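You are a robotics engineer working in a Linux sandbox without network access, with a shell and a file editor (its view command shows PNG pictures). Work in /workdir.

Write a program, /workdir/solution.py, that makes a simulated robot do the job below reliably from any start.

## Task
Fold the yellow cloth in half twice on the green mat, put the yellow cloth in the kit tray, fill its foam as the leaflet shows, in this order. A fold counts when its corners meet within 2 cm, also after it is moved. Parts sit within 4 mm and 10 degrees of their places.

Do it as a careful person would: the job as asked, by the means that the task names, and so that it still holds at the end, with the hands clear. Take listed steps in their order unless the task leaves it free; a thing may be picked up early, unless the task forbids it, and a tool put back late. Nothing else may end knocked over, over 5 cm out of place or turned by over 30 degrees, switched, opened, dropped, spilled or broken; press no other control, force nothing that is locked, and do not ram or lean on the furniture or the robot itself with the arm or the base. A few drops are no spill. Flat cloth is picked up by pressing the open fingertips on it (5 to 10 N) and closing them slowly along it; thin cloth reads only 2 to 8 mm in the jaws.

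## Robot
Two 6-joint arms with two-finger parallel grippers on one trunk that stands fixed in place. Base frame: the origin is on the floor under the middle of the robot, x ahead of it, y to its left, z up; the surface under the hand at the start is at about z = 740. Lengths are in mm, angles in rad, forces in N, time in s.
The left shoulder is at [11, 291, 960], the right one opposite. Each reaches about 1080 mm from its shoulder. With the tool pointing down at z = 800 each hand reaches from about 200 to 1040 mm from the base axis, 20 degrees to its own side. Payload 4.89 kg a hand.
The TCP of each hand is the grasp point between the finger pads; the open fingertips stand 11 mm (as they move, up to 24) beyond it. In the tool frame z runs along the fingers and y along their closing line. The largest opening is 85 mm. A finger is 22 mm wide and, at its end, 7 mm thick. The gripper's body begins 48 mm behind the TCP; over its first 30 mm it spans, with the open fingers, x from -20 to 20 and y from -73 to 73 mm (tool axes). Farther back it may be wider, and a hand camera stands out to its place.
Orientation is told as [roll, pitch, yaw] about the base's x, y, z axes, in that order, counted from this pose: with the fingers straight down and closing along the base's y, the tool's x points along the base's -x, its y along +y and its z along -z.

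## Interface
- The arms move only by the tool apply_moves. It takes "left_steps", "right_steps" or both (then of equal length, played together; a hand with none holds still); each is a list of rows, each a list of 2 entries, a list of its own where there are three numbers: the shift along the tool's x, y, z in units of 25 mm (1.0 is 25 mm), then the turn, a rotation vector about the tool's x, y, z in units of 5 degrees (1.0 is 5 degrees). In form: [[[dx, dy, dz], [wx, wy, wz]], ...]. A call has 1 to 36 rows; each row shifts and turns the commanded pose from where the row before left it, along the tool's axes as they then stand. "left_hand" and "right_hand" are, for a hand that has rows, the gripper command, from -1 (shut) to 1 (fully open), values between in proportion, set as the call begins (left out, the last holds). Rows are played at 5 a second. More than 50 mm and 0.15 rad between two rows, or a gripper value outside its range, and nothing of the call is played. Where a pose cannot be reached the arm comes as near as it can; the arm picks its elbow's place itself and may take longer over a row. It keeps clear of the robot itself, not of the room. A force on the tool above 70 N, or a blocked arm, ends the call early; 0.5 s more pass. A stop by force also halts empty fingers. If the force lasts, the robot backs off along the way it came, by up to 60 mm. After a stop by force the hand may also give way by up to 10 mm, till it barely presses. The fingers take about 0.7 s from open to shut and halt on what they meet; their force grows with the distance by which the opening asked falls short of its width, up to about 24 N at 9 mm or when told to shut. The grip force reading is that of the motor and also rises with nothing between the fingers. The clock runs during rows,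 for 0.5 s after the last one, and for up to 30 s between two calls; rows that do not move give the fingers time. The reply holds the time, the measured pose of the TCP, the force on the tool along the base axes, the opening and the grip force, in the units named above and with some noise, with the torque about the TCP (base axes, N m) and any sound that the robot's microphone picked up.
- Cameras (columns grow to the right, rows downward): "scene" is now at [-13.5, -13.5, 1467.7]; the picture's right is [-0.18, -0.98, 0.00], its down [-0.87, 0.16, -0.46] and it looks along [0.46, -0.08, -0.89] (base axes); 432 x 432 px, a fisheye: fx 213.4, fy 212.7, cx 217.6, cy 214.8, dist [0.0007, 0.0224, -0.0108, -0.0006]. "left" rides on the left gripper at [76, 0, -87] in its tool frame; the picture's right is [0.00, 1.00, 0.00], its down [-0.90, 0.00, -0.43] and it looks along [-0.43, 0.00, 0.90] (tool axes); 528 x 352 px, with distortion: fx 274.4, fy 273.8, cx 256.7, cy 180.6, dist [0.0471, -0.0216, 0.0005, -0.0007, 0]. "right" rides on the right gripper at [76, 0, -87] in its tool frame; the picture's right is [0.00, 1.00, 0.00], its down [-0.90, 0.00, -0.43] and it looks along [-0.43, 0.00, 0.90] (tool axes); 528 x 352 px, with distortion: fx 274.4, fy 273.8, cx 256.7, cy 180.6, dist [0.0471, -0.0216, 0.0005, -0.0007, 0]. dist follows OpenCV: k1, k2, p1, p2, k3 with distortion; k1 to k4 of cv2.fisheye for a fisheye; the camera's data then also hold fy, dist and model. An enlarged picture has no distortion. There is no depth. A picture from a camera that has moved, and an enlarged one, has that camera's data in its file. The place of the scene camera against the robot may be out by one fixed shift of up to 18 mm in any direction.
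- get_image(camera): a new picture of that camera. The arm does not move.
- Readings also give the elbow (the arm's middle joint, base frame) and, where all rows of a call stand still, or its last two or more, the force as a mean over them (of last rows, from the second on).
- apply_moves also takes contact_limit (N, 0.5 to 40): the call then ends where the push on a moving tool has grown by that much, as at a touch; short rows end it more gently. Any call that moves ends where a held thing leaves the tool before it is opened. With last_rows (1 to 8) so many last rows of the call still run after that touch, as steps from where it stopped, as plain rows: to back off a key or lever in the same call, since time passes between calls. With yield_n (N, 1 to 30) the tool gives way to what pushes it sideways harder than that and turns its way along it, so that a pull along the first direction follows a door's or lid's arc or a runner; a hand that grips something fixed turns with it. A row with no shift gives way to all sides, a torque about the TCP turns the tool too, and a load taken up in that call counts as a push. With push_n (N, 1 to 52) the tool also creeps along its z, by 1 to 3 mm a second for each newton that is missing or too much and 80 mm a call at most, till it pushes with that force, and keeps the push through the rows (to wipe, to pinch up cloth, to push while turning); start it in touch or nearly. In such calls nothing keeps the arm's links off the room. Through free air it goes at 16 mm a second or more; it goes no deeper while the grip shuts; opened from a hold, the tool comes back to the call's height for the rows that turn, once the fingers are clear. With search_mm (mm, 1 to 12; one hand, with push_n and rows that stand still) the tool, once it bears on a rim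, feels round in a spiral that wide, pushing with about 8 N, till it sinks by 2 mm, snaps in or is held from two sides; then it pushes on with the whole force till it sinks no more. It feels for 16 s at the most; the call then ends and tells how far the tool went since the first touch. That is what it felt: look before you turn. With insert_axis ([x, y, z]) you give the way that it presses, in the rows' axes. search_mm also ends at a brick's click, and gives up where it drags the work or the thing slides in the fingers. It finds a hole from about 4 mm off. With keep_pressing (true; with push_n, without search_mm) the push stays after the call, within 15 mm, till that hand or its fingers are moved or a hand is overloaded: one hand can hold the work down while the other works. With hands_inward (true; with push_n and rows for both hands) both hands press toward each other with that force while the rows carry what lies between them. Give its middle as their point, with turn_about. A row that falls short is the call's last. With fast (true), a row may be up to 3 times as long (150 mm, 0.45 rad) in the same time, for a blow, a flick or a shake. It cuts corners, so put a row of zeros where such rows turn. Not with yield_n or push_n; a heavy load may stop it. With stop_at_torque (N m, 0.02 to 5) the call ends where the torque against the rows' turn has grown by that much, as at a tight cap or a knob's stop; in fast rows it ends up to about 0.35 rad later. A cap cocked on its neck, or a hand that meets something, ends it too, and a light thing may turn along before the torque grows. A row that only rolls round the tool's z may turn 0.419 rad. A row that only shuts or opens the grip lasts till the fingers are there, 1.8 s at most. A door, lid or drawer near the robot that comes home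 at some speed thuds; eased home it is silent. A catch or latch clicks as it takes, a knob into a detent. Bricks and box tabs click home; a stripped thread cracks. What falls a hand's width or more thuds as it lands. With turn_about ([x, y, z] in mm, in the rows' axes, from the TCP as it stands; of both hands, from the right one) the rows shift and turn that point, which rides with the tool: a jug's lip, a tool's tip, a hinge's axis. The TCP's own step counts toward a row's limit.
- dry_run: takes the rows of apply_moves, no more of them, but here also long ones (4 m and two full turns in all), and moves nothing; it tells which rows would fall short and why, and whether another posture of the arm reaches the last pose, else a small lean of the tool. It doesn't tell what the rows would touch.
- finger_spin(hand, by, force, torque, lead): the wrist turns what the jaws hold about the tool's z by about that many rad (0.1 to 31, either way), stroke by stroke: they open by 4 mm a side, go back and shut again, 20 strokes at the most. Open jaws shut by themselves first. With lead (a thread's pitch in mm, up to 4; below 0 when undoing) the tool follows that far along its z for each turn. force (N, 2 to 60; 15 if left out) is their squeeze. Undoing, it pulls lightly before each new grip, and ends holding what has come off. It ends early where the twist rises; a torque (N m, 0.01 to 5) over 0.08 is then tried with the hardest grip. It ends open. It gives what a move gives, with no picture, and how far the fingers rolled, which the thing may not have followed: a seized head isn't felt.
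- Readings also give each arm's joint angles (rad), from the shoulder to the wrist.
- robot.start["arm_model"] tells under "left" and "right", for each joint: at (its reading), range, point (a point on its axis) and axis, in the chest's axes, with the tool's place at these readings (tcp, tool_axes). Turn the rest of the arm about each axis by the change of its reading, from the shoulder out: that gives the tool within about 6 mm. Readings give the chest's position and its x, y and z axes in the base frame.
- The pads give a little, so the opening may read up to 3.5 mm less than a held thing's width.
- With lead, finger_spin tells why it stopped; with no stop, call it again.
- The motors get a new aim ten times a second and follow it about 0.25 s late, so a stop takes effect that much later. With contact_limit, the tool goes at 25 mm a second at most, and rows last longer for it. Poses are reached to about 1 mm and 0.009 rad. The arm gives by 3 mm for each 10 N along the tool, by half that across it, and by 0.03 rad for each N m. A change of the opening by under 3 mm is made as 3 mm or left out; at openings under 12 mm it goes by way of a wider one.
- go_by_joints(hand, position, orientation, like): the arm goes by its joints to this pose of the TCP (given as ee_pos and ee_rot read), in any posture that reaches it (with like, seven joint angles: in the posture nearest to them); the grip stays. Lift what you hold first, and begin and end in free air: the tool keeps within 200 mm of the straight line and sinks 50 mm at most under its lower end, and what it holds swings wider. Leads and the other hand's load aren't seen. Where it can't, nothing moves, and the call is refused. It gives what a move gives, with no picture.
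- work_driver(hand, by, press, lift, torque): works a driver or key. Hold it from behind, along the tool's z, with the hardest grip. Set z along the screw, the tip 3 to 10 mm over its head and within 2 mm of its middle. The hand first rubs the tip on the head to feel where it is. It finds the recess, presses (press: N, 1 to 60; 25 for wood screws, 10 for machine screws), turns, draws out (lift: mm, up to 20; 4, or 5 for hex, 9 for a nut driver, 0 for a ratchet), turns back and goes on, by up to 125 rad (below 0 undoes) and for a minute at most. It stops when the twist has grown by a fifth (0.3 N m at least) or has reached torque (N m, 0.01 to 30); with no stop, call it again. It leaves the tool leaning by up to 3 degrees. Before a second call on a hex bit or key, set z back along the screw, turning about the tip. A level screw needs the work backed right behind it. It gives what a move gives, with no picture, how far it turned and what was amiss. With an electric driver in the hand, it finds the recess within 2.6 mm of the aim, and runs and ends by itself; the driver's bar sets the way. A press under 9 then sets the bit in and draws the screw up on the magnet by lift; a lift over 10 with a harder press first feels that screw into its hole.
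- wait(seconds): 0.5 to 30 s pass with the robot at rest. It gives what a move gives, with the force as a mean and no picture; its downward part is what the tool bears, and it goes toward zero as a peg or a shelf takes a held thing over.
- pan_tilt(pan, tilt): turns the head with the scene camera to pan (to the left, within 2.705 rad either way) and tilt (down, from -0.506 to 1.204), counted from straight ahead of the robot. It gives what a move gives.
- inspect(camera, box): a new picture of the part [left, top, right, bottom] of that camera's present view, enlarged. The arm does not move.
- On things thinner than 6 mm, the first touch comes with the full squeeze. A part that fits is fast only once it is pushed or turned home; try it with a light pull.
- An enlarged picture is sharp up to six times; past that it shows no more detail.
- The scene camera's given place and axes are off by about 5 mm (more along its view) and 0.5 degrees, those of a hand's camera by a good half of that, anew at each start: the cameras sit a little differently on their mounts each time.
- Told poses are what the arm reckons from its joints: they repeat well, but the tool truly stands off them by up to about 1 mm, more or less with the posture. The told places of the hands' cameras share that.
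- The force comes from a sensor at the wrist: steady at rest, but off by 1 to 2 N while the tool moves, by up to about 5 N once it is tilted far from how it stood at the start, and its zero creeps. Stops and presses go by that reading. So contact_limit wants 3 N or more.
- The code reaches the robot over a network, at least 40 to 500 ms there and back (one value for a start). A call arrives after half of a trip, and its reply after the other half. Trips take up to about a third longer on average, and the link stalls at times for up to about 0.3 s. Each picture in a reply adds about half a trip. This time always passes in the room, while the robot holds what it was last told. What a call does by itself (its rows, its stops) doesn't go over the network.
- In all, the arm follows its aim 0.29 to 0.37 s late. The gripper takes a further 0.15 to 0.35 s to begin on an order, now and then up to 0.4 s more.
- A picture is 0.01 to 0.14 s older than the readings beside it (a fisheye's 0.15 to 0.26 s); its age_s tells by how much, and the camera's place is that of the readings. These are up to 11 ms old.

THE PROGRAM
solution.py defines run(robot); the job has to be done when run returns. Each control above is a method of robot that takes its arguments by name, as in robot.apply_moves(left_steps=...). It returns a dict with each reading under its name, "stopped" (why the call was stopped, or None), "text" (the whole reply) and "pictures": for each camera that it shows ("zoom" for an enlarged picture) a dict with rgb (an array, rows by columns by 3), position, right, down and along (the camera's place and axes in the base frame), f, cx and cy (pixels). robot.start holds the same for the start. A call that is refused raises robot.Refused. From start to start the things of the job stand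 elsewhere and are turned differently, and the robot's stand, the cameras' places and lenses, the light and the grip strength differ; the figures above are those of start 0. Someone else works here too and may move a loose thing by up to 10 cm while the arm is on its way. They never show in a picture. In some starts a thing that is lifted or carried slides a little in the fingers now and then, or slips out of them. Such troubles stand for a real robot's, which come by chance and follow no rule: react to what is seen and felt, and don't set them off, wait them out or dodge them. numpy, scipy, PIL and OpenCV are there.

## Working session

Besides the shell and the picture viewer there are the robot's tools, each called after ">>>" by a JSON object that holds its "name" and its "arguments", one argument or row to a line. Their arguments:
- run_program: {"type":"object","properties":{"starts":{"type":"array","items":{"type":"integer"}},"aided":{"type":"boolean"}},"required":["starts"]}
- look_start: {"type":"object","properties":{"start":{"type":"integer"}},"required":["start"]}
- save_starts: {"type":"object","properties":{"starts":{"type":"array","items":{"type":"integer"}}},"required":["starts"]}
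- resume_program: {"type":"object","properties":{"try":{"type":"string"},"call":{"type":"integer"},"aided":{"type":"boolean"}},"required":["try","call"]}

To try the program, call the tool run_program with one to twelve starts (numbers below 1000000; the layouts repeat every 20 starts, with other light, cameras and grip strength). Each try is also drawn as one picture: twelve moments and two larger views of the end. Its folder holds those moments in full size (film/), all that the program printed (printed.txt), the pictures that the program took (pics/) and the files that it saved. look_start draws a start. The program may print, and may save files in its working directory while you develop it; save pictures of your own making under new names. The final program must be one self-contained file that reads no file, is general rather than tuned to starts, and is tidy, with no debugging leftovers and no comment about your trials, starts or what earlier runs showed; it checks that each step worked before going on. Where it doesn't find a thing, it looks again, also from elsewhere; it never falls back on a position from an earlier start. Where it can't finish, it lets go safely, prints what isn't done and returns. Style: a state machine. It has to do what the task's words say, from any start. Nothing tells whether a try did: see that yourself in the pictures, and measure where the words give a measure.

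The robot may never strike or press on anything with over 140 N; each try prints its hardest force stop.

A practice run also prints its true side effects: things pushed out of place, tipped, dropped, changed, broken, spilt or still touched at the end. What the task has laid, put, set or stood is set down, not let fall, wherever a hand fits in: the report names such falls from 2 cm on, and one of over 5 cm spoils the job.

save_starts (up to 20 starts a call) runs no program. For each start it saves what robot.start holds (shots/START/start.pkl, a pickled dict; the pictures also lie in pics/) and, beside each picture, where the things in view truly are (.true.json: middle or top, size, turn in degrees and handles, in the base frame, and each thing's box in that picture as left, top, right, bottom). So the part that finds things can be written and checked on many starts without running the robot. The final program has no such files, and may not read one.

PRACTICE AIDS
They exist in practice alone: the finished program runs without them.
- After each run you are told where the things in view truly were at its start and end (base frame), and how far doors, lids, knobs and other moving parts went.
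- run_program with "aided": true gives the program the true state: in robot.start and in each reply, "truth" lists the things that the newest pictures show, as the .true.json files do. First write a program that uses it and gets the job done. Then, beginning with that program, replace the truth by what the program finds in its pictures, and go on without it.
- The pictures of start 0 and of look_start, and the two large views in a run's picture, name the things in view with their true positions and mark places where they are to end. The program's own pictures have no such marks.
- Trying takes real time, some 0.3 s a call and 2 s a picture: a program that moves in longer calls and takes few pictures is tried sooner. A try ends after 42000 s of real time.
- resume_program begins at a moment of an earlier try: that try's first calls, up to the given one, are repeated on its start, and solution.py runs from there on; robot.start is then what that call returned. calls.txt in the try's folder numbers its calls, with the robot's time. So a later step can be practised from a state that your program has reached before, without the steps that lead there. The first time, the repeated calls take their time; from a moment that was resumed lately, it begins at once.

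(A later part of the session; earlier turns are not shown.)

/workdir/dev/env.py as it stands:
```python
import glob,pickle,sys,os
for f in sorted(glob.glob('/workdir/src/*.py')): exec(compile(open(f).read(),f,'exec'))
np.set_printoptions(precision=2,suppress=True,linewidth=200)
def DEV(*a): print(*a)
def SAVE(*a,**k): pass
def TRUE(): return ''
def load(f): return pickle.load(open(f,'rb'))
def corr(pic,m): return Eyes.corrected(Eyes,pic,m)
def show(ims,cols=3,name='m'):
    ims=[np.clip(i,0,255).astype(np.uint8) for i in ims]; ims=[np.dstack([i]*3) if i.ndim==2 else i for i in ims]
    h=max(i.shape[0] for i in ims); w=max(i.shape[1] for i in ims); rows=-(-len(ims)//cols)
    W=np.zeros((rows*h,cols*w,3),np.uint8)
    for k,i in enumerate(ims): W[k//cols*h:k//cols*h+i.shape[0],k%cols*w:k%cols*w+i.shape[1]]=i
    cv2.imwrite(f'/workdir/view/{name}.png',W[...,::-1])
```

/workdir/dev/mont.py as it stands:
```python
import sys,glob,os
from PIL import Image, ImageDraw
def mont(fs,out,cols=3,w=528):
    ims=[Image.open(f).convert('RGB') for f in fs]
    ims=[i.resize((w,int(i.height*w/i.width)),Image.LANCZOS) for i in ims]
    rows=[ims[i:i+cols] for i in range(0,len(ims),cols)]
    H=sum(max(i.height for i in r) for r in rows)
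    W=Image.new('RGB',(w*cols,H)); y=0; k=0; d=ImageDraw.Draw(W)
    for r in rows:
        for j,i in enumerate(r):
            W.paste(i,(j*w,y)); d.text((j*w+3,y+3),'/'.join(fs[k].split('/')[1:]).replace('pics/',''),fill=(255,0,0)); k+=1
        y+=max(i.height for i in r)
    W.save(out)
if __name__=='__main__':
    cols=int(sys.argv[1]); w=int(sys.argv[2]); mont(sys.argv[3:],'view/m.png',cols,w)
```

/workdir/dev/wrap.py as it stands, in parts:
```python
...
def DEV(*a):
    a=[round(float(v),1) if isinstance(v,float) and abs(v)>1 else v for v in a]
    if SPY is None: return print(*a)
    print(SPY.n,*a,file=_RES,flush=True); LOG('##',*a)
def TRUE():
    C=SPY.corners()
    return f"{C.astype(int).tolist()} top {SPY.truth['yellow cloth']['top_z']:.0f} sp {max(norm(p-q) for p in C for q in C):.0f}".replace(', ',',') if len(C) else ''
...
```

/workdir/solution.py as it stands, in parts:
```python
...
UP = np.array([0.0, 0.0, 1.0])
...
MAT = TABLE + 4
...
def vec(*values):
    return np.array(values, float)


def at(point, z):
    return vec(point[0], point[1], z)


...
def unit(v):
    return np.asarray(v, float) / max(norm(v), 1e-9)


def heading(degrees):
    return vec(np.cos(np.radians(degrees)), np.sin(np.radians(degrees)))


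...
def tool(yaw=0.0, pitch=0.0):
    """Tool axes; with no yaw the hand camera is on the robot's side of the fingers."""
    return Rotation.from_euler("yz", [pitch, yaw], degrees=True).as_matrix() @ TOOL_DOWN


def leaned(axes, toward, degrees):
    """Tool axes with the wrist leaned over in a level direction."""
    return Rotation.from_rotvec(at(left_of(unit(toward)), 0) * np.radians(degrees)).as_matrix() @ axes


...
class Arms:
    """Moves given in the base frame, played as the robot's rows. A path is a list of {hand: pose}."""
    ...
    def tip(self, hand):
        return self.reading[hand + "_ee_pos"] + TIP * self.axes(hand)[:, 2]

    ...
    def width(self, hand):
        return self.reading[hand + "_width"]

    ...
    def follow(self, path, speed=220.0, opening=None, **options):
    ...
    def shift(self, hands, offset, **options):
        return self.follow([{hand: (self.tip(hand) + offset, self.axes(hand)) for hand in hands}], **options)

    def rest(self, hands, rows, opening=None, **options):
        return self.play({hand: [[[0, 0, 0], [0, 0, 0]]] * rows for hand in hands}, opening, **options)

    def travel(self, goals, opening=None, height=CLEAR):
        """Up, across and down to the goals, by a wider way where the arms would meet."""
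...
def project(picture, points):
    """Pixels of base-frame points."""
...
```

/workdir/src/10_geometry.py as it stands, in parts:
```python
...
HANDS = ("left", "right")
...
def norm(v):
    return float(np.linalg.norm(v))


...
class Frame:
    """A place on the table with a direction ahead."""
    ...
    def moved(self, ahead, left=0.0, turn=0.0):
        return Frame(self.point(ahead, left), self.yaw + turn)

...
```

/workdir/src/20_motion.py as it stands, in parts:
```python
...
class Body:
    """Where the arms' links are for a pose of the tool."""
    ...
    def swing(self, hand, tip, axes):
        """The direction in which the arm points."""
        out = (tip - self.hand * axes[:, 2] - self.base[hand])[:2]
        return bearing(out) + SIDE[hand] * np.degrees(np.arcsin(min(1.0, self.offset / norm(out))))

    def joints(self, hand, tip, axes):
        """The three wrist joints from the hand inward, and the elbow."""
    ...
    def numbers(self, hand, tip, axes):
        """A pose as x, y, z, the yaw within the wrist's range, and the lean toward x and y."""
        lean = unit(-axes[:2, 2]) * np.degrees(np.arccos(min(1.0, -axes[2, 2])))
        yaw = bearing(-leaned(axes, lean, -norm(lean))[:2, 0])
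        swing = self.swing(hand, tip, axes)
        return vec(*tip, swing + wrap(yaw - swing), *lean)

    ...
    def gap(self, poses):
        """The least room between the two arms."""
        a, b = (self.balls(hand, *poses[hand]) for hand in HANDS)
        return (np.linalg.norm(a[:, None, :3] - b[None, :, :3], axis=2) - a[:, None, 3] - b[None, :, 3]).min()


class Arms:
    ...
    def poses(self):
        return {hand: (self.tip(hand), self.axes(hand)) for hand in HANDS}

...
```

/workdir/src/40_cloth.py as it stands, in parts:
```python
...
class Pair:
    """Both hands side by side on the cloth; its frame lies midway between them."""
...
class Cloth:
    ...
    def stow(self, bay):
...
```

View /workdir/view/m.png

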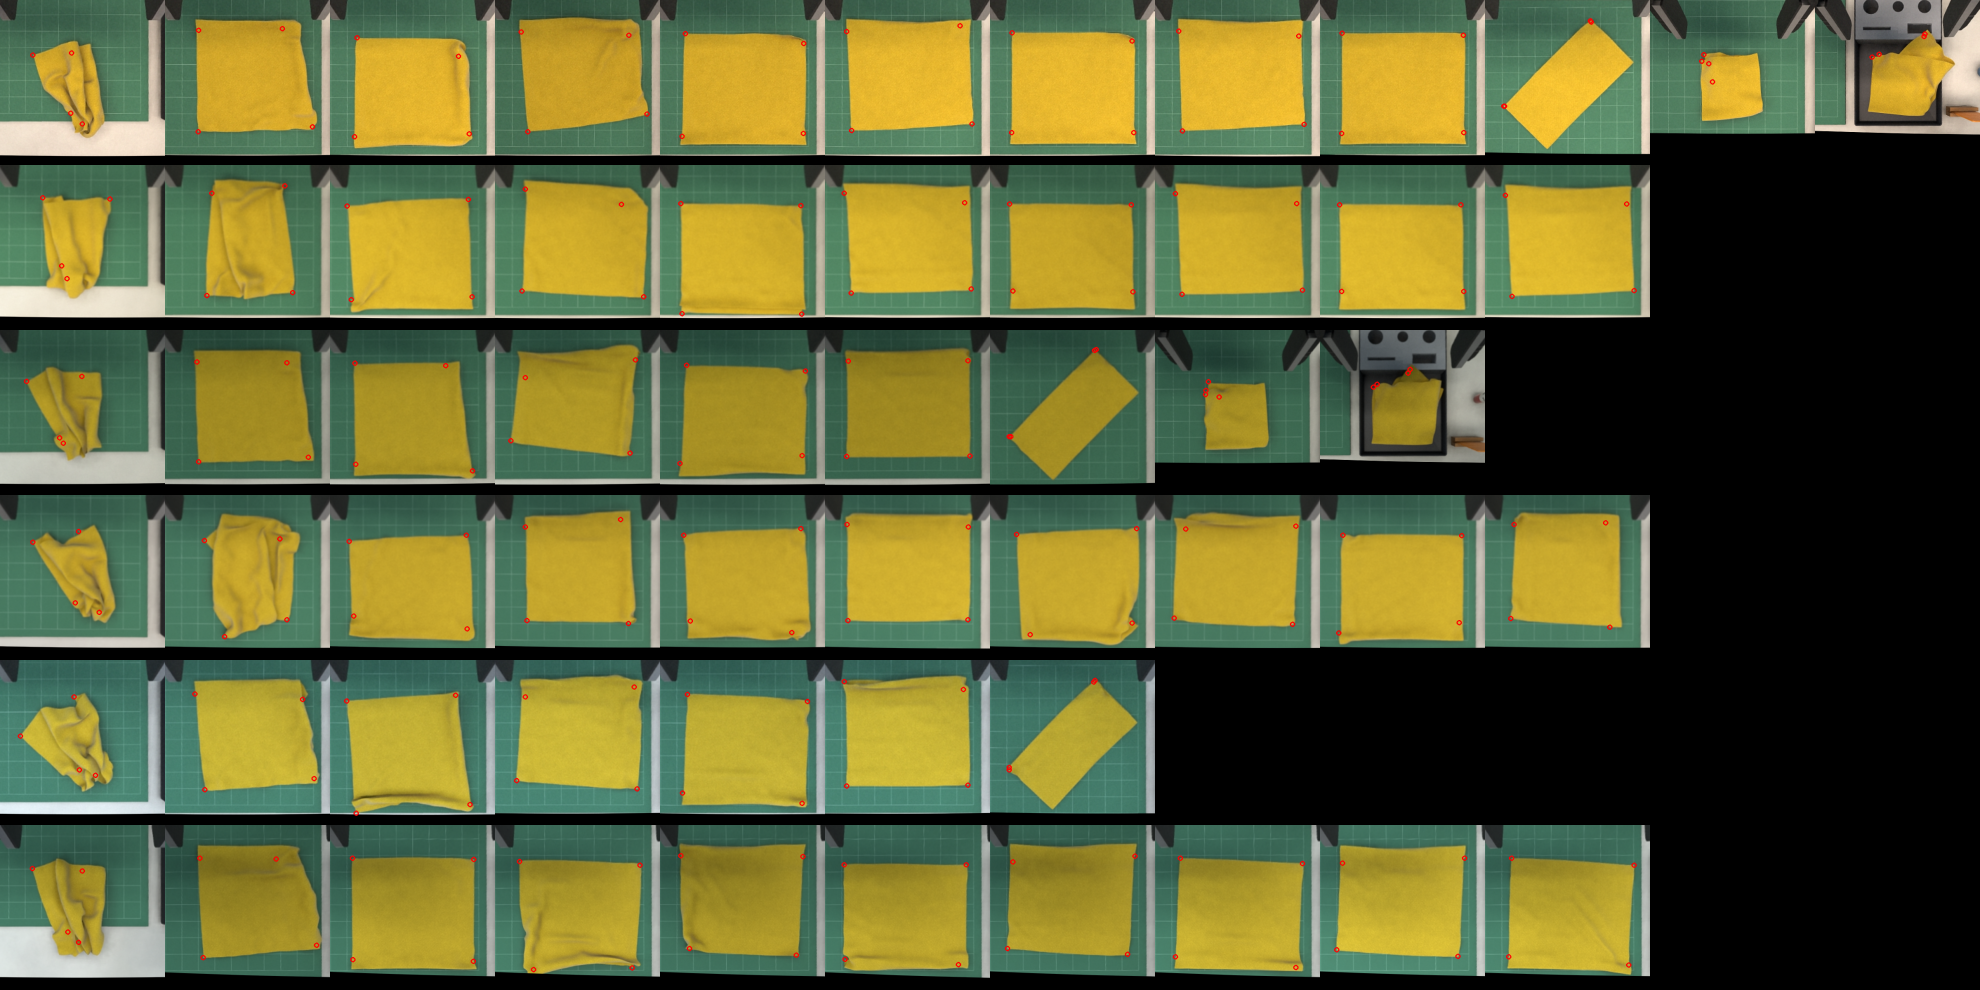

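```bash
cd /workdir && for s in 1 3 5; do echo == $s; sed -n '/FOLD1/,$p' runs/035_start$s/res.txt | cut -c1-150; done; cat runs/023_start7/res.txt; tail -5 runs/013_start7/res.txt; grep -A4 "^17[0-9] t" runs/035_start1/log.txt | grep -v " C " | cut -c1-170; head -3 runs/035_start1/log.txt; tail -3 runs/035_start1/log.txt | cut -c1-80
```

```text
== 1
153 FOLD1
159   pinch 38 {'left': 2.7, 'right': 2.4}
163   hangs [2.7, 2.4] [[673,283,787],[886,82,790],[885,80,794],[672,283,792]] top 930 sp 294
169 look 45290 [303. 153.] -45.0 [[664,273,745],[871,65,754],[868,63,756],[664,275,746]] top 756 sp 295
169 FOLD2
169   F,M [772.3 171.8] [665.3  64.8] 151.3
176   pinch 40 {'right': 2.4}
178   drawn [[657,240,745],[844,62,755],[829,61,757],[656,235,747]] top 779 sp 258
179   shut 4.1 [[658,239,747],[844,63,754],[830,68,756],[668,232,746]] top 779 sp 256
183   hangs [3.7, 2.0] [[759,182,786],[799,181,787],[795,190,810],[759,185,801]] top 942 sp 44
189 look 22552 [167. 151.] 1.5 [[747,178,745],[769,190,752],[753,195,758],[703,169,745]] top 774 sp 70
189 STOW
193   shut [2.4, 2.4] [[750,176,745],[764,190,758],[750,194,764],[703,169,745]] top 774 sp 66
195   hangs [2.4, 2.4] [[765,-208,771],[778,-225,771],[798,-143,806],[773,-128,814]] top 952 sp 106
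201 look 28486 [213. 201.] -4.6 [[748,-256,771],[742,-254,773],[699,-145,753],[692,-128,750]] top 808 sp 141
== 3
109 FOLD1
115   pinch 38 {'left': 2.9, 'right': 2.9}
119   hangs [2.9, 2.9] [[868,74,787],[862,75,797],[662,283,794],[662,286,790]] top 931 sp 296
125 look 45009 [303. 153.] -44.4 [[858,63,745],[856,67,746],[647,270,750],[647,274,749]] top 754 sp 298
125 FOLD2
125   F,M [752.9 172.7] [647.4  65. ] 150.7
132   pinch 40 {'right': 1.9}
134   drawn [[823,52,745],[815,54,747],[641,234,748],[648,248,755]] top 774 sp 263
135   shut 3.6 [[823,53,746],[811,65,747],[654,230,747],[663,239,752]] top 779 sp 245
139   hangs [3.1, 1.9] [[787,191,787],[783,192,807],[759,193,802],[760,198,796]] top 942 sp 32
145 look 23643 [163. 157.] 1.5 [[760,191,746],[739,197,745],[723,165,745],[729,198,745]] top 771 sp 45
145 STOW
149   shut [2.4, 2.4] [[760,188,746],[739,194,745],[723,165,745],[729,198,745]] top 774 sp 44
151   hangs [2.4, 2.4] [[794,-198,771],[786,-135,811],[782,-130,808],[742,-186,771]] top 955 sp 78
157 look 26098 [194. 174.] -1.5 [[735,-208,778],[699,-128,745],[692,-119,745],[726,-203,745]] top 778 sp 104
== 5
106 FOLD1
112   pinch 38 {'left': 2.9, 'right': 2.6}
116   hangs [2.9, 2.6] [[827,75,786],[824,81,793],[619,292,795],[626,288,791]] top 930 sp 301
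122 look 44329 [306. 153.] -44.3 [[818,65,747],[814,68,749],[601,273,752],[607,273,753]] top 756 sp 301
122 FOLD2
122   F,M [714.4 175.6] [611.1  69.7] 147.9
129   pinch 40 {'right': 2.6}
131   drawn [[785,60,749],[778,63,750],[587,236,755],[595,243,759]] top 766 sp 265
132   shut 0.0 [[785,60,749],[778,63,750],[587,236,755],[595,243,758]] top 770 sp 265
132 FAILED the cloth is not in the fingers
[[686, 179, 746], [864, 5, 749], [860, 3, 749], [685, 176, 747]]
3.9 [[694, 176, 745], [859, 14, 748], [857, 11, 749], [694, 173, 747]]
   up 11 [[764, 95, 794], [781, 76, 795], [785, 81, 800], [763, 93, 801]] [ 0.8 -0.   0. ] [ 0.   0.5 -1.3] 3.9 3.9
   laid 15 [[792, 145, 745], [793, 149, 752], [792, 149, 754], [783, 142, 745]]
19 [[792, 145, 745], [793, 149, 752], [792, 149, 754], [783, 142, 745]] 759.0
   up [[742, 44, 746], [706, -11, 749], [785, 108, 786], [775, 101, 785]] [-3.8 -4.7  0.3] [ 4.8  4.7 -1.5]
     gap [63, 62, 62, 64] spare [103, 120, 135, 149]
     gap [64, 61, 55, 52, 51] spare [155, 188, 206, 206, 206]
   laid [[783, 6, 745], [696, -33, 752], [841, 63, 745], [829, 65, 745]]
38 f2 area 33006 [712.  19. 256. 176.  47.] [[783, 6, 745], [696, -33, 751], [841, 65, 745], [829, 65, 745]] 0.36 787.0
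170 t=460.4 r=1378 fold_twice>travel  {left_steps: 20, right_steps: 20, left_hand: -0.2, right_hand: -0.2}
     l [763.9, 161.1, 828.1] [   0.3  -10.  -135.1] F[0.5, 0.1, -0.1] w34.0 g0.0
     r [670.9, 70.6, 828.2] [  0.2 -10.   44.8] F[0.8, 0.3, 0.5] w34.0 g0.0
171 t=462.4 r=1379 pinch>approach>travel  {right_steps: 4, right_hand: -0.06}
     r [670.4, 70.0, 825.2] [  0.2 -10.   44.8] F[0.6, 0.3, 1.0] w40.1 g0.0
172 t=464.4 r=1380 fold_twice>pinch>approach  {right_steps: 4}
     r [671.0, 69.9, 779.2] [  0.2 -10.   45.3] F[0.7, 0.3, 0.6] w40.1 g0.0
173 t=466.3 r=1382 fold_twice>pinch  {right_steps: 4, push_n: 7.0}
     r [672.2, 71.7, 769.1] [  0.2 -10.   45.2] F[0.7, -0.4, 2.3] w40.1 g0.1
174 t=473.4 r=1407 fold_twice>pinch  {right_steps: 6, right_hand: -1.0, push_n: 7.0}
     r [673.1, 72.3, 770.5] [ 0.  -9.9 45.3] F[-0.2, 1.9, 6.8] w2.4 g8.9
175 t=475.0 r=1413 fold_twice>pinch  {right_steps: 2}
     r [673.1, 72.3, 770.5] [ 0.  -9.9 45.3] F[-0.4, 1.5, 7.0] w2.4 g8.6
176 t=476.8 r=1419 fold_twice>pinch  {right_steps: 3}
     r [672.9, 71.7, 780.7] [ 0.  -9.8 45.3] F[0.7, 0.1, 0.0] w2.4 g7.9
##   pinch 40 {'right': 2.4}
177 t=479.2 r=1426 fold_twice  {left_steps: 6, right_steps: 6}
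     l [762.8, 162.3, 777.1] [  -0.2  -10.4 -135. ] F[0.2, -0.4, 0.2] w34.0 g0.0
     r [670.3, 70.7, 777.7] [ -0.3 -10.1  44.9] F[0.7, 0.3, 0.7] w2.4 g8.3
178 t=481.9 r=1434 fold_twice  {left_steps: 8, right_steps: 8}
     l [737.5, 137.6, 776.7] [   0.2  -10.  -135.1] F[0.4, 0.1, -0.5] w34.0 g0.0
     r [646.4, 45.5, 776.7] [ 0.1 -9.8 44.9] F[1.4, 0.3, 0.6] w2.4 g7.9
##   drawn [[657,240,745],[844,62,755],[829,61,757],[656,235,747]] top 779 sp 258
179 t=484.9 r=1444 fold_twice  {left_steps: 6, left_hand: -1.0}
     l [737.5, 137.5, 776.4] [  -0.2   -9.7 -135.1] F[0.3, 0.0, 0.0] w4.1 g22.7
##   shut 4.1 [[658,239,747],[844,63,754],[830,68,756],[668,232,746]] top 779 sp 256
180 t=487.9 r=1452 fold_twice>lay_folded  {left_steps: 9, right_steps: 9}
/workdir/runs/035_start1
1 t=2.7 r=2 survey>travel  {left_steps: 9, right_steps: 9}
     l [520.1, 389.7, 993.9] [  0.3  -0.2 -40.1] F[0.4, -0.5, -0.2] w85.3 g0.0
     C [[748,-256,771],[742,-254,773],[699,-145,753],[692,-128,750]] top 808 sp 
201 t=548.2 r=1580 look>look>picture get_image {camera: left}
## look 28486 [213. 201.] -4.6 [[748,-256,771],[742,-254,773],[699,-145,753],[69
```

```bash
cd /workdir
cat dev/f2.py dev/f3.py | cut -c1-200; for r in 014 015 016 017; do echo $r; cat runs/${r}_*/res.txt | cut -c1-170; done
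```

```text
def zs(robot,h,name):
    r=robot.inspect(camera=h,box=[137,130,377,260]); cv2.imwrite(f'o{SPY.n:03d}_{name}{h}.png',r['pictures']['zoom']['rgb'][...,::-1])
def ridge(a,robot,grips,turn,end,u,name,opening=50,force=7,low=6,lead=30):
    if not pinch(a,grips,opening,force,low=low): return
    for h in HANDS: zs(robot,h,name)
    c=(grips['left'][0]+grips['right'][0])/2
    def pair(c2,z,t,lean=0):
        return {h:tip(c2+rotz(t)[:2,:2]@(p-c),z,leaned(rotz(t)@R,rotz(t-turn)[:2,:2]@u,lean)) for h,(p,R) in grips.items()}
    def go(ps,**k):
        RES('     gap',[round(B.gap(p)) for p in ps],'spare',[round(min(B.joints(h,*p[h])[-1] for h in HANDS)) for p in ps])
        assert not a.follow({h:[p[h] for p in ps] for h in HANDS},**k)
    go([pair(c,MZ+175,0)],speed=120); a.rest(HANDS,3)
    RES('   up',SPY.corners().astype(int).tolist(),a.force('left'),a.force('right')); snap(robot,at(c,850),name+'up')
    s=end-u*150
    go([pair(c+(s-c)*f,MZ+175,turn*f,lead*f) for f in np.linspace(0,1,5)[1:]],speed=150); a.rest(HANDS,3)
    go([pair(s+u*d,MZ+z,turn,lead) for d,z in[(0,145),(30,110),(100,45),(130,20),(140,10)]],speed=100)
    RES('   laid',SPY.corners().astype(int).tolist())
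    a.rest(HANDS,4,opening=16)
    a.follow({h:[(a.position(h)+at(u*25,20),None),(a.position(h)+at(u*35,80),None)] for h in HANDS},speed=100)
    a.follow({h:[(a.position(h)+vec(-30,SIDE[h]*100,80),None)] for h in HANDS})
def run(robot):
    global SCENE,B
    B=Body(_pickle.load(open('/workdir/shots/0/start.pkl','rb')))
    a=Arms(robot); SCENE=robot.get_image(camera='scene')['pictures']['scene']; a.reading=robot.wait(seconds=0.5)
    c=vec(742,60); u=heading(-135)
    ridge(a,robot,{'left':(vec(704,205),tool(-90)),'right':(vec(704,-68),tool(90))},45,c+75*u,u,'f1',opening=38)
    o=look(a,robot,c,'f1')
    v=left_of(-u); mid=((o@v).min()+(o@v).max())/2; m=o[abs(o@v-mid)<15]@u
    ridge(a,robot,{'left':(v*mid+u*(m.min()+21),tool(-135,-10)),'right':(v*mid+u*(m.max()-17),tool(45,-10))},0,c+75*v,v,'f2',low=9,opening=38)
    o=look(a,robot,c,'f2')
def zs(robot,h,name):
    r=robot.inspect(camera=h,box=[137,110,377,260]); cv2.imwrite(f'o{SPY.n:03d}_{name}.png',r['pictures']['zoom']['rgb'][...,::-1])
def heel(p,z,R): return (at(p,z)-TIP*R[:,2]-11*R[:,0],R)
def run(robot):
    a=Arms(robot); a.reading=robot.wait(seconds=0.5)
    A=vec(685,213); v=unit(vec(896,3)-A); u=heading(-135); F=A+149*v; h='left'
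    a.go('left',vec(740,140,900),tool(-135))
    R=tool(-135,-20)
    a.follow({h:[heel(F+u*10,MZ+50,R),heel(F+u*10,MZ+8,R)]},opening=38)
    a.rest([h],4,push_n=5); zs(robot,h,'press')
    a.shift([h],at(u*14,0),speed=15,push_n=5); zs(robot,h,'slid')
    a.shift([h],UP*12); a.follow({h:[heel(F+u*3,MZ+14,R),heel(F+u*3,MZ+7,R)]})
    a.rest([h],4,push_n=7); zs(robot,h,'press2')
    a.rest([h],6,opening=0,push_n=7); zs(robot,h,'shut'); RES(a.width(h),SPY.corners().astype(int).tolist())
    a.shift([h],UP*40,speed=80); zs(robot,h,'up'); RES(a.width(h),SPY.corners().astype(int).tolist())
014
A38_14 769.0 770.3 2.3 2.3 30.6 [[684, 212, 751], [894, 2, 753], [892, 38, 745], [718, 205, 745]]
A38_25 768.5 770.3 2.9 2.3 31.0 [[684, 212, 750], [894, 2, 754], [899, 34, 745], [740, 187, 745]]
A70_20 761.7 770.5 2.9 2.9 13.3 [[685, 212, 750], [894, 2, 754], [901, 40, 745], [731, 188, 769]]
D30_7 770.5 769.2 0.0 0.0 25.1 [[689, 210, 748], [894, 2, 754], [901, 40, 745], [711, 214, 745]]
015
2.3 [[685, 212, 749], [894, 2, 753], [892, 24, 745], [708, 206, 745]]
2.3 [[685, 212, 750], [894, 2, 753], [891, 36, 745], [717, 204, 745]]
016
   pinch 38 7 ['r'] [(2.3, 4.9)] [(2.3, 4.9)]
[[680, 198, 746], [885, -1, 749], [879, -2, 749], [680, 193, 747]]
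[[677, 193, 745], [880, -4, 749], [874, -4, 749], [677, 188, 747]]
3.6 [[695, 183, 745], [878, -4, 752], [871, 21, 745], [695, 179, 747]]
3.6 [[703, 178, 745], [874, 2, 752], [867, 27, 745], [703, 176, 747]]
017
0.0 [[685, 213, 746], [896, 2, 748], [893, 1, 749], [685, 212, 747]]
0.0 [[685, 213, 746], [896, 3, 748], [893, 1, 749], [685, 212, 747]]
   up [[685, 213, 746], [896, 2, 748], [893, 1, 749], [685, 212, 747]] [0.9 0.1 0.2] [ 0.1  0.3 -0.9] 0.0 0.0
   laid 18 [[685, 213, 746], [896, 2, 748], [893, 1, 749], [685, 212, 747]]
23 f2 area 45938 [738.  59. 157. 307.  45.] [[685, 213, 746], [896, 2, 748], [893, 1, 749], [685, 212, 747]] 0.52 753.0
```

```bash
cd /workdir && cat > dev/x.py <<'E'
def RUN(): return int(_os.path.basename(_os.getcwd())[:3])
def zs(robot,h,name,box=[157,170,357,290]):
    r=robot.inspect(camera=h,box=box); cv2.imwrite(f'o{SPY.n:03d}_{name}.png',r['pictures']['zoom']['rgb'][::-1,::-1,::-1])
def snap(robot,p,name,half=35):
    q=project(robot.get_image(camera='scene')['pictures']['scene'],p)
    r=robot.inspect(camera='scene',box=[int(q[0]-half),int(q[1]-half*.7),int(q[0]+half),int(q[1]+half*.7)])
    cv2.imwrite(f'o{SPY.n:03d}_{name}.png',r['pictures']['zoom']['rgb'][...,::-1])
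E
cat > dev/h1.py <<'E'
def run(robot):
    a=Arms(robot); a.reading=robot.wait(seconds=0.5); k=RUN()-36
    C=vec(685,213); v=unit(vec(896,3)-C); u=heading(-135); h='left'; E=C+12*u
    op,tilt,steps,force=[(38,5,[(30,4),(22,4),(14,4),(0,7)],6),(46,8,[(46,12),(36,5),(26,5),(16,5),(0,6)],4)][k]
    R=leaned(tool(-135),-v,tilt); c=E+v*(op/2-4); z=MAT+(op/2+7)*np.sin(np.radians(tilt))
    a.travel({h:(at(c,z+40),R)},op); a.follow([{h:(at(c,z+5),R)}],speed=60)
    a.rest([h],6,push_n=force); zs(robot,h,'press'); DEV(a.tip(h),a.force(h),TRUE())
    for o,d in steps:
        a.shift([h],at(v*d,0),speed=8,opening=o,push_n=force); zs(robot,h,f'o{o}'); DEV(o,a.width(h),a.tip(h),a.force(h),TRUE())
    a.shift([h],40*UP,speed=60); zs(robot,h,'up'); DEV(a.width(h),TRUE())
E
cat src/*.py dev/x.py dev/h1.py dev/wrap.py > solution.py
```

```text
(no output)
```

>>> {"name": "resume_program", "arguments": {
  "try": "013_start7",
  "call": 82,
  "aided": true
}}

```text
start 7: the program ran to its end; ended at 221 s after 15 calls; force stops 0; side effects: microfibre is still touched; picture: runs/036_start7/film.png
truly, at the start (base frame, mm): yellow cloth middle [765.0, 146.0, 757.0], its own corners [[730.0, 194.0, 753.0], [685.0, 139.0, 745.0], [878.0, 97.0, 745.0], [870.0, 256.0, 746.0]], 40% lying open; green mat top [775.0, 130.0, 744.0], turned 90.0 degrees; kit tray top [680.0, -240.0, 744.0], turned -90.0 degrees; blue spray bottle middle [670.0, -499.0, 789.0], turned -94.0 degrees; red primer bottle middle [824.0, -427.0, 774.0], turned 78.0 degrees; green wax tube middle [504.0, -442.0, 780.0], turned 160.0 degrees; pocket squeegee middle [609.0, -395.0, 789.0], turned -90.0 degrees; felt block middle [756.0, -433.0, 770.0], turned 24.0 degrees; kit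 tray middle [730.0, -240.0, 755.0], turned -90.0 degrees
truly, at the end (base frame, mm): yellow cloth middle [744.0, 61.0, 751.0], its own corners [[704.0, 185.0, 786.0], [896.0, 3.0, 748.0], [895.0, 8.0, 748.0], [706.0, 188.0, 788.0]], 49% lying open; green mat top [775.0, 130.0, 744.0], turned 90.0 degrees; kit tray top [680.0, -240.0, 744.0], turned -90.0 degrees; blue spray bottle middle [670.0, -499.0, 789.0], turned -94.0 degrees; red primer bottle middle [824.0, -427.0, 774.0], turned 78.0 degrees; green wax tube middle [504.0, -442.0, 780.0], turned 160.0 degrees; pocket squeegee middle [609.0, -395.0, 789.0], turned -90.0 degrees; felt block middle [756.0, -433.0, 770.0], turned 24.0 degrees; kit tray middle [730.0, -240.0, 755.0], turned -90.0 degrees
```

>>> {"name": "resume_program", "arguments": {
  "try": "013_start7",
  "call": 82,
  "aided": true
}}

```text
start 7: the program ran to its end; ended at 221 s after 17 calls; force stops 0; side effects: microfibre is still touched; picture: runs/037_start7/film.png
truly, at the start (base frame, mm): yellow cloth middle [765.0, 146.0, 757.0], its own corners [[730.0, 194.0, 753.0], [685.0, 139.0, 745.0], [878.0, 97.0, 745.0], [870.0, 256.0, 746.0]], 40% lying open; green mat top [775.0, 130.0, 744.0], turned 90.0 degrees; kit tray top [680.0, -240.0, 744.0], turned -90.0 degrees; blue spray bottle middle [670.0, -499.0, 789.0], turned -94.0 degrees; red primer bottle middle [824.0, -427.0, 774.0], turned 78.0 degrees; green wax tube middle [504.0, -442.0, 780.0], turned 160.0 degrees; pocket squeegee middle [609.0, -395.0, 789.0], turned -90.0 degrees; felt block middle [756.0, -433.0, 770.0], turned 24.0 degrees; kit tray middle [730.0, -240.0, 755.0], turned -90.0 degrees
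truly, at the end (base frame, mm): yellow cloth middle [747.0, 58.0, 755.0], its own corners [[721.0, 175.0, 788.0], [896.0, 3.0, 749.0], [896.0, 4.0, 750.0], [721.0, 178.0, 794.0]], 46% lying open; green mat top [775.0, 130.0, 744.0], turned 90.0 degrees; kit tray top [680.0, -240.0, 744.0], turned -90.0 degrees; blue spray bottle middle [670.0, -499.0, 789.0], turned -94.0 degrees; red primer bottle middle [824.0, -427.0, 774.0], turned 78.0 degrees; green wax tube middle [504.0, -442.0, 780.0], turned 160.0 degrees; pocket squeegee middle [609.0, -395.0, 789.0], turned -90.0 degrees; felt block middle [756.0, -433.0, 770.0], turned 24.0 degrees; kit tray middle [730.0, -240.0, 755.0], turned -90.0 degrees
```

```bash
cd /workdir && cat runs/03[67]*/res.txt; python3 dev/mont.py 5 350 runs/03[67]*/o*.png
```

```text
5 [687.  193.  744.8] [-1.5  0.1  8.1] [[685,213,745],[896,3,749],[896,4,750],[685,213,747]] top 752 sp 298
7 30 30.4 [688.8 191.6 744.9] [-3.1  2.9  5.6] [[688,210,747],[896,3,748],[895,6,749],[687,210,749]] top 754 sp 294
9 22 21.3 [691.9 188.7 745.3] [-3.5  3.4  6.5] [[694,204,748],[896,3,748],[895,7,748],[693,203,749]] top 759 sp 285
11 14 11.7 [695.1 185.2 746. ] [-3.1  2.7  5.4] [[698,193,749],[896,3,748],[895,8,748],[698,195,751]] top 761 sp 276
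13 0 2.9 [700.2 180.7 746.2] [-3.   3.   5.3] [[704,185,748],[896,3,749],[895,8,748],[706,188,750]] top 763 sp 265
15 2.9 [[704,185,786],[896,3,748],[895,8,748],[706,188,788]] top 800 sp 268
5 [690.2 190.5 745.6] [-0.1  0.1  0.5] [[685,213,745],[896,3,749],[896,4,750],[685,213,747]] top 752 sp 298
7 46 46.8 [698.7 181.8 745.1] [-2.6  2.   3.2] [[691,207,746],[896,3,749],[896,4,750],[690,206,751]] top 761 sp 289
9 36 36.4 [701.5 178.9 746. ] [-1.9  2.9  3.5] [[698,200,746],[896,3,749],[896,4,750],[697,200,751]] top 765 sp 280
11 26 23.7 [706.5 174.7 746.1] [0.  0.6 0.5] [[709,189,745],[896,3,749],[896,4,750],[707,191,749]] top 764 sp 267
13 16 13.5 [709.5 171.1 745.8] [-2.6  1.3  4.4] [[713,181,746],[896,3,749],[896,4,750],[713,184,749]] top 766 sp 257
15 0 6.0 [713.5 167.8 745.9] [-2.3  2.9  3.9] [[720,177,751],[896,3,749],[896,4,750],[720,179,754]] top 770 sp 249
17 6.0 [[721,175,788],[896,3,749],[896,4,750],[721,178,794]] top 808 sp 252
```

View /workdir/view/m.png

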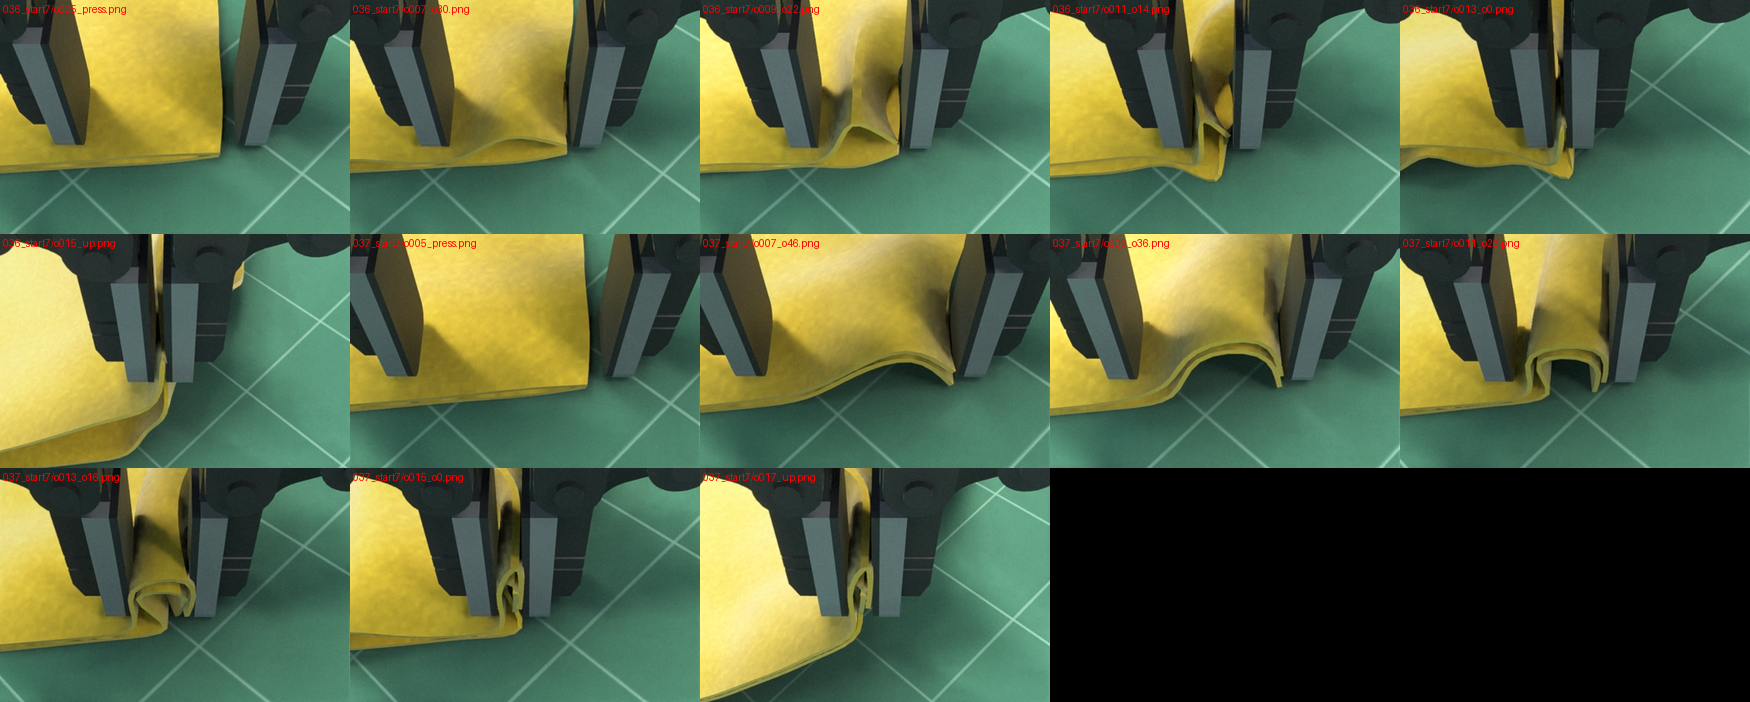

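```bash
cd /workdir
cat > /tmp/a.py <<'E'
exec(open('dev/env.py').read())
B=Body(load('shots/0/start.pkl'))
def ev(ps):
    g=min(B.gap(p) for p in ps); r=min(B.upper_arm+B.forearm-norm(B.joints(h,*p[h])[2]-B.base[h]) for p in ps for h in HANDS)
    t=max(abs(B.numbers(h,*p[h])[3]-B.swing(h,*p[h])) for p in ps for h in HANDS)
    return g,r,-t
def P(half,splay,ry=90): return Pair(vec(0,half),vec(0,-half),splay,ry)
mats=[vec(x,y) for x in(675,725,775) for y in(80,130,180)]
for name,cen,yaw in [('y,-90',lambda m:vec(max(m[0]-105,640),m[1]-70),-90),('y,+90',lambda m:vec(max(m[0]-105,640),m[1]-70),90),('-70',lambda m:vec(max(m[0]-70,640),m[1]-65),-70),('+70',lambda m:vec(max(m[0]-70,640),m[1]-65),70),('x',lambda m:vec(m[0]-40,20),0)]:
  for d in (1,-1):
    out=[]
    for m in mats:
        f=Frame(cen(m),yaw); p=P(61,10)
        out.append([ev([p.poses(f.moved(-d*131),5,8*d)]),ev([p.poses(f,112,-10*d)]),ev([p.poses(f.moved(d*120),12,-30*d),p.poses(f.moved(d*165),60,-30*d)]),ev([p.poses(f.moved(-d*10),15,38*d)])])
    print(name,d,np.min(out,0).round().astype(int).tolist())
for yaw in (90,-90):
  for d in (1,-1):
    out=[]
    for m in mats:
        f=Frame(vec(m[0]-40,20),yaw); p=P(138,0)
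        out.append([ev([p.poses(f.moved(d*75),175,30*d)]),ev([p.poses(f.moved(-d*65),10,30*d),p.poses(f.moved(-d*110),80,30*d)])])
    print('fold1',yaw,d,np.min(out,0).round().astype(int).tolist())
E
python3 /tmp/a.py
```

```text
y,-90 1 [[-13, 66, -180], [-1, 55, -162], [23, -99, -148], [-13, 56, -179]]
y,-90 -1 [[9, 1, -155], [-11, 104, -171], [-13, -51, -179], [24, -12, -152]]
y,+90 1 [[-11, 121, -171], [10, -15, -155], [30, -188, -142], [-13, 126, -174]]
y,+90 -1 [[15, -80, -148], [-3, 44, -162], [-13, 51, -179], [32, -95, -145]]
-70 1 [[-3, 110, -163], [17, 39, -146], [40, -161, -134], [-6, 108, -166]]
-70 -1 [[24, -39, -140], [8, 111, -154], [-13, 28, -177], [41, -57, -137]]
+70 1 [[9, 158, -152], [27, -29, -138], [49, -245, -127], [11, 159, -155]]
+70 -1 [[34, -116, -132], [17, 51, -144], [-4, 140, -164], [50, -137, -130]]
x 1 [[76, 322, -74], [76, 114, -77], [76, -119, -78], [76, 303, -77]]
x -1 [[76, 19, -79], [76, 201, -77], [76, 379, -73], [76, -3, -76]]
fold1 90 1 [[55, 9, -163], [39, 72, -176]]
fold1 90 -1 [[65, -56, -157], [76, -149, -149]]
fold1 -90 1 [[52, 25, -166], [28, 41, -178]]
fold1 -90 -1 [[62, -35, -159], [74, -123, -151]]
```

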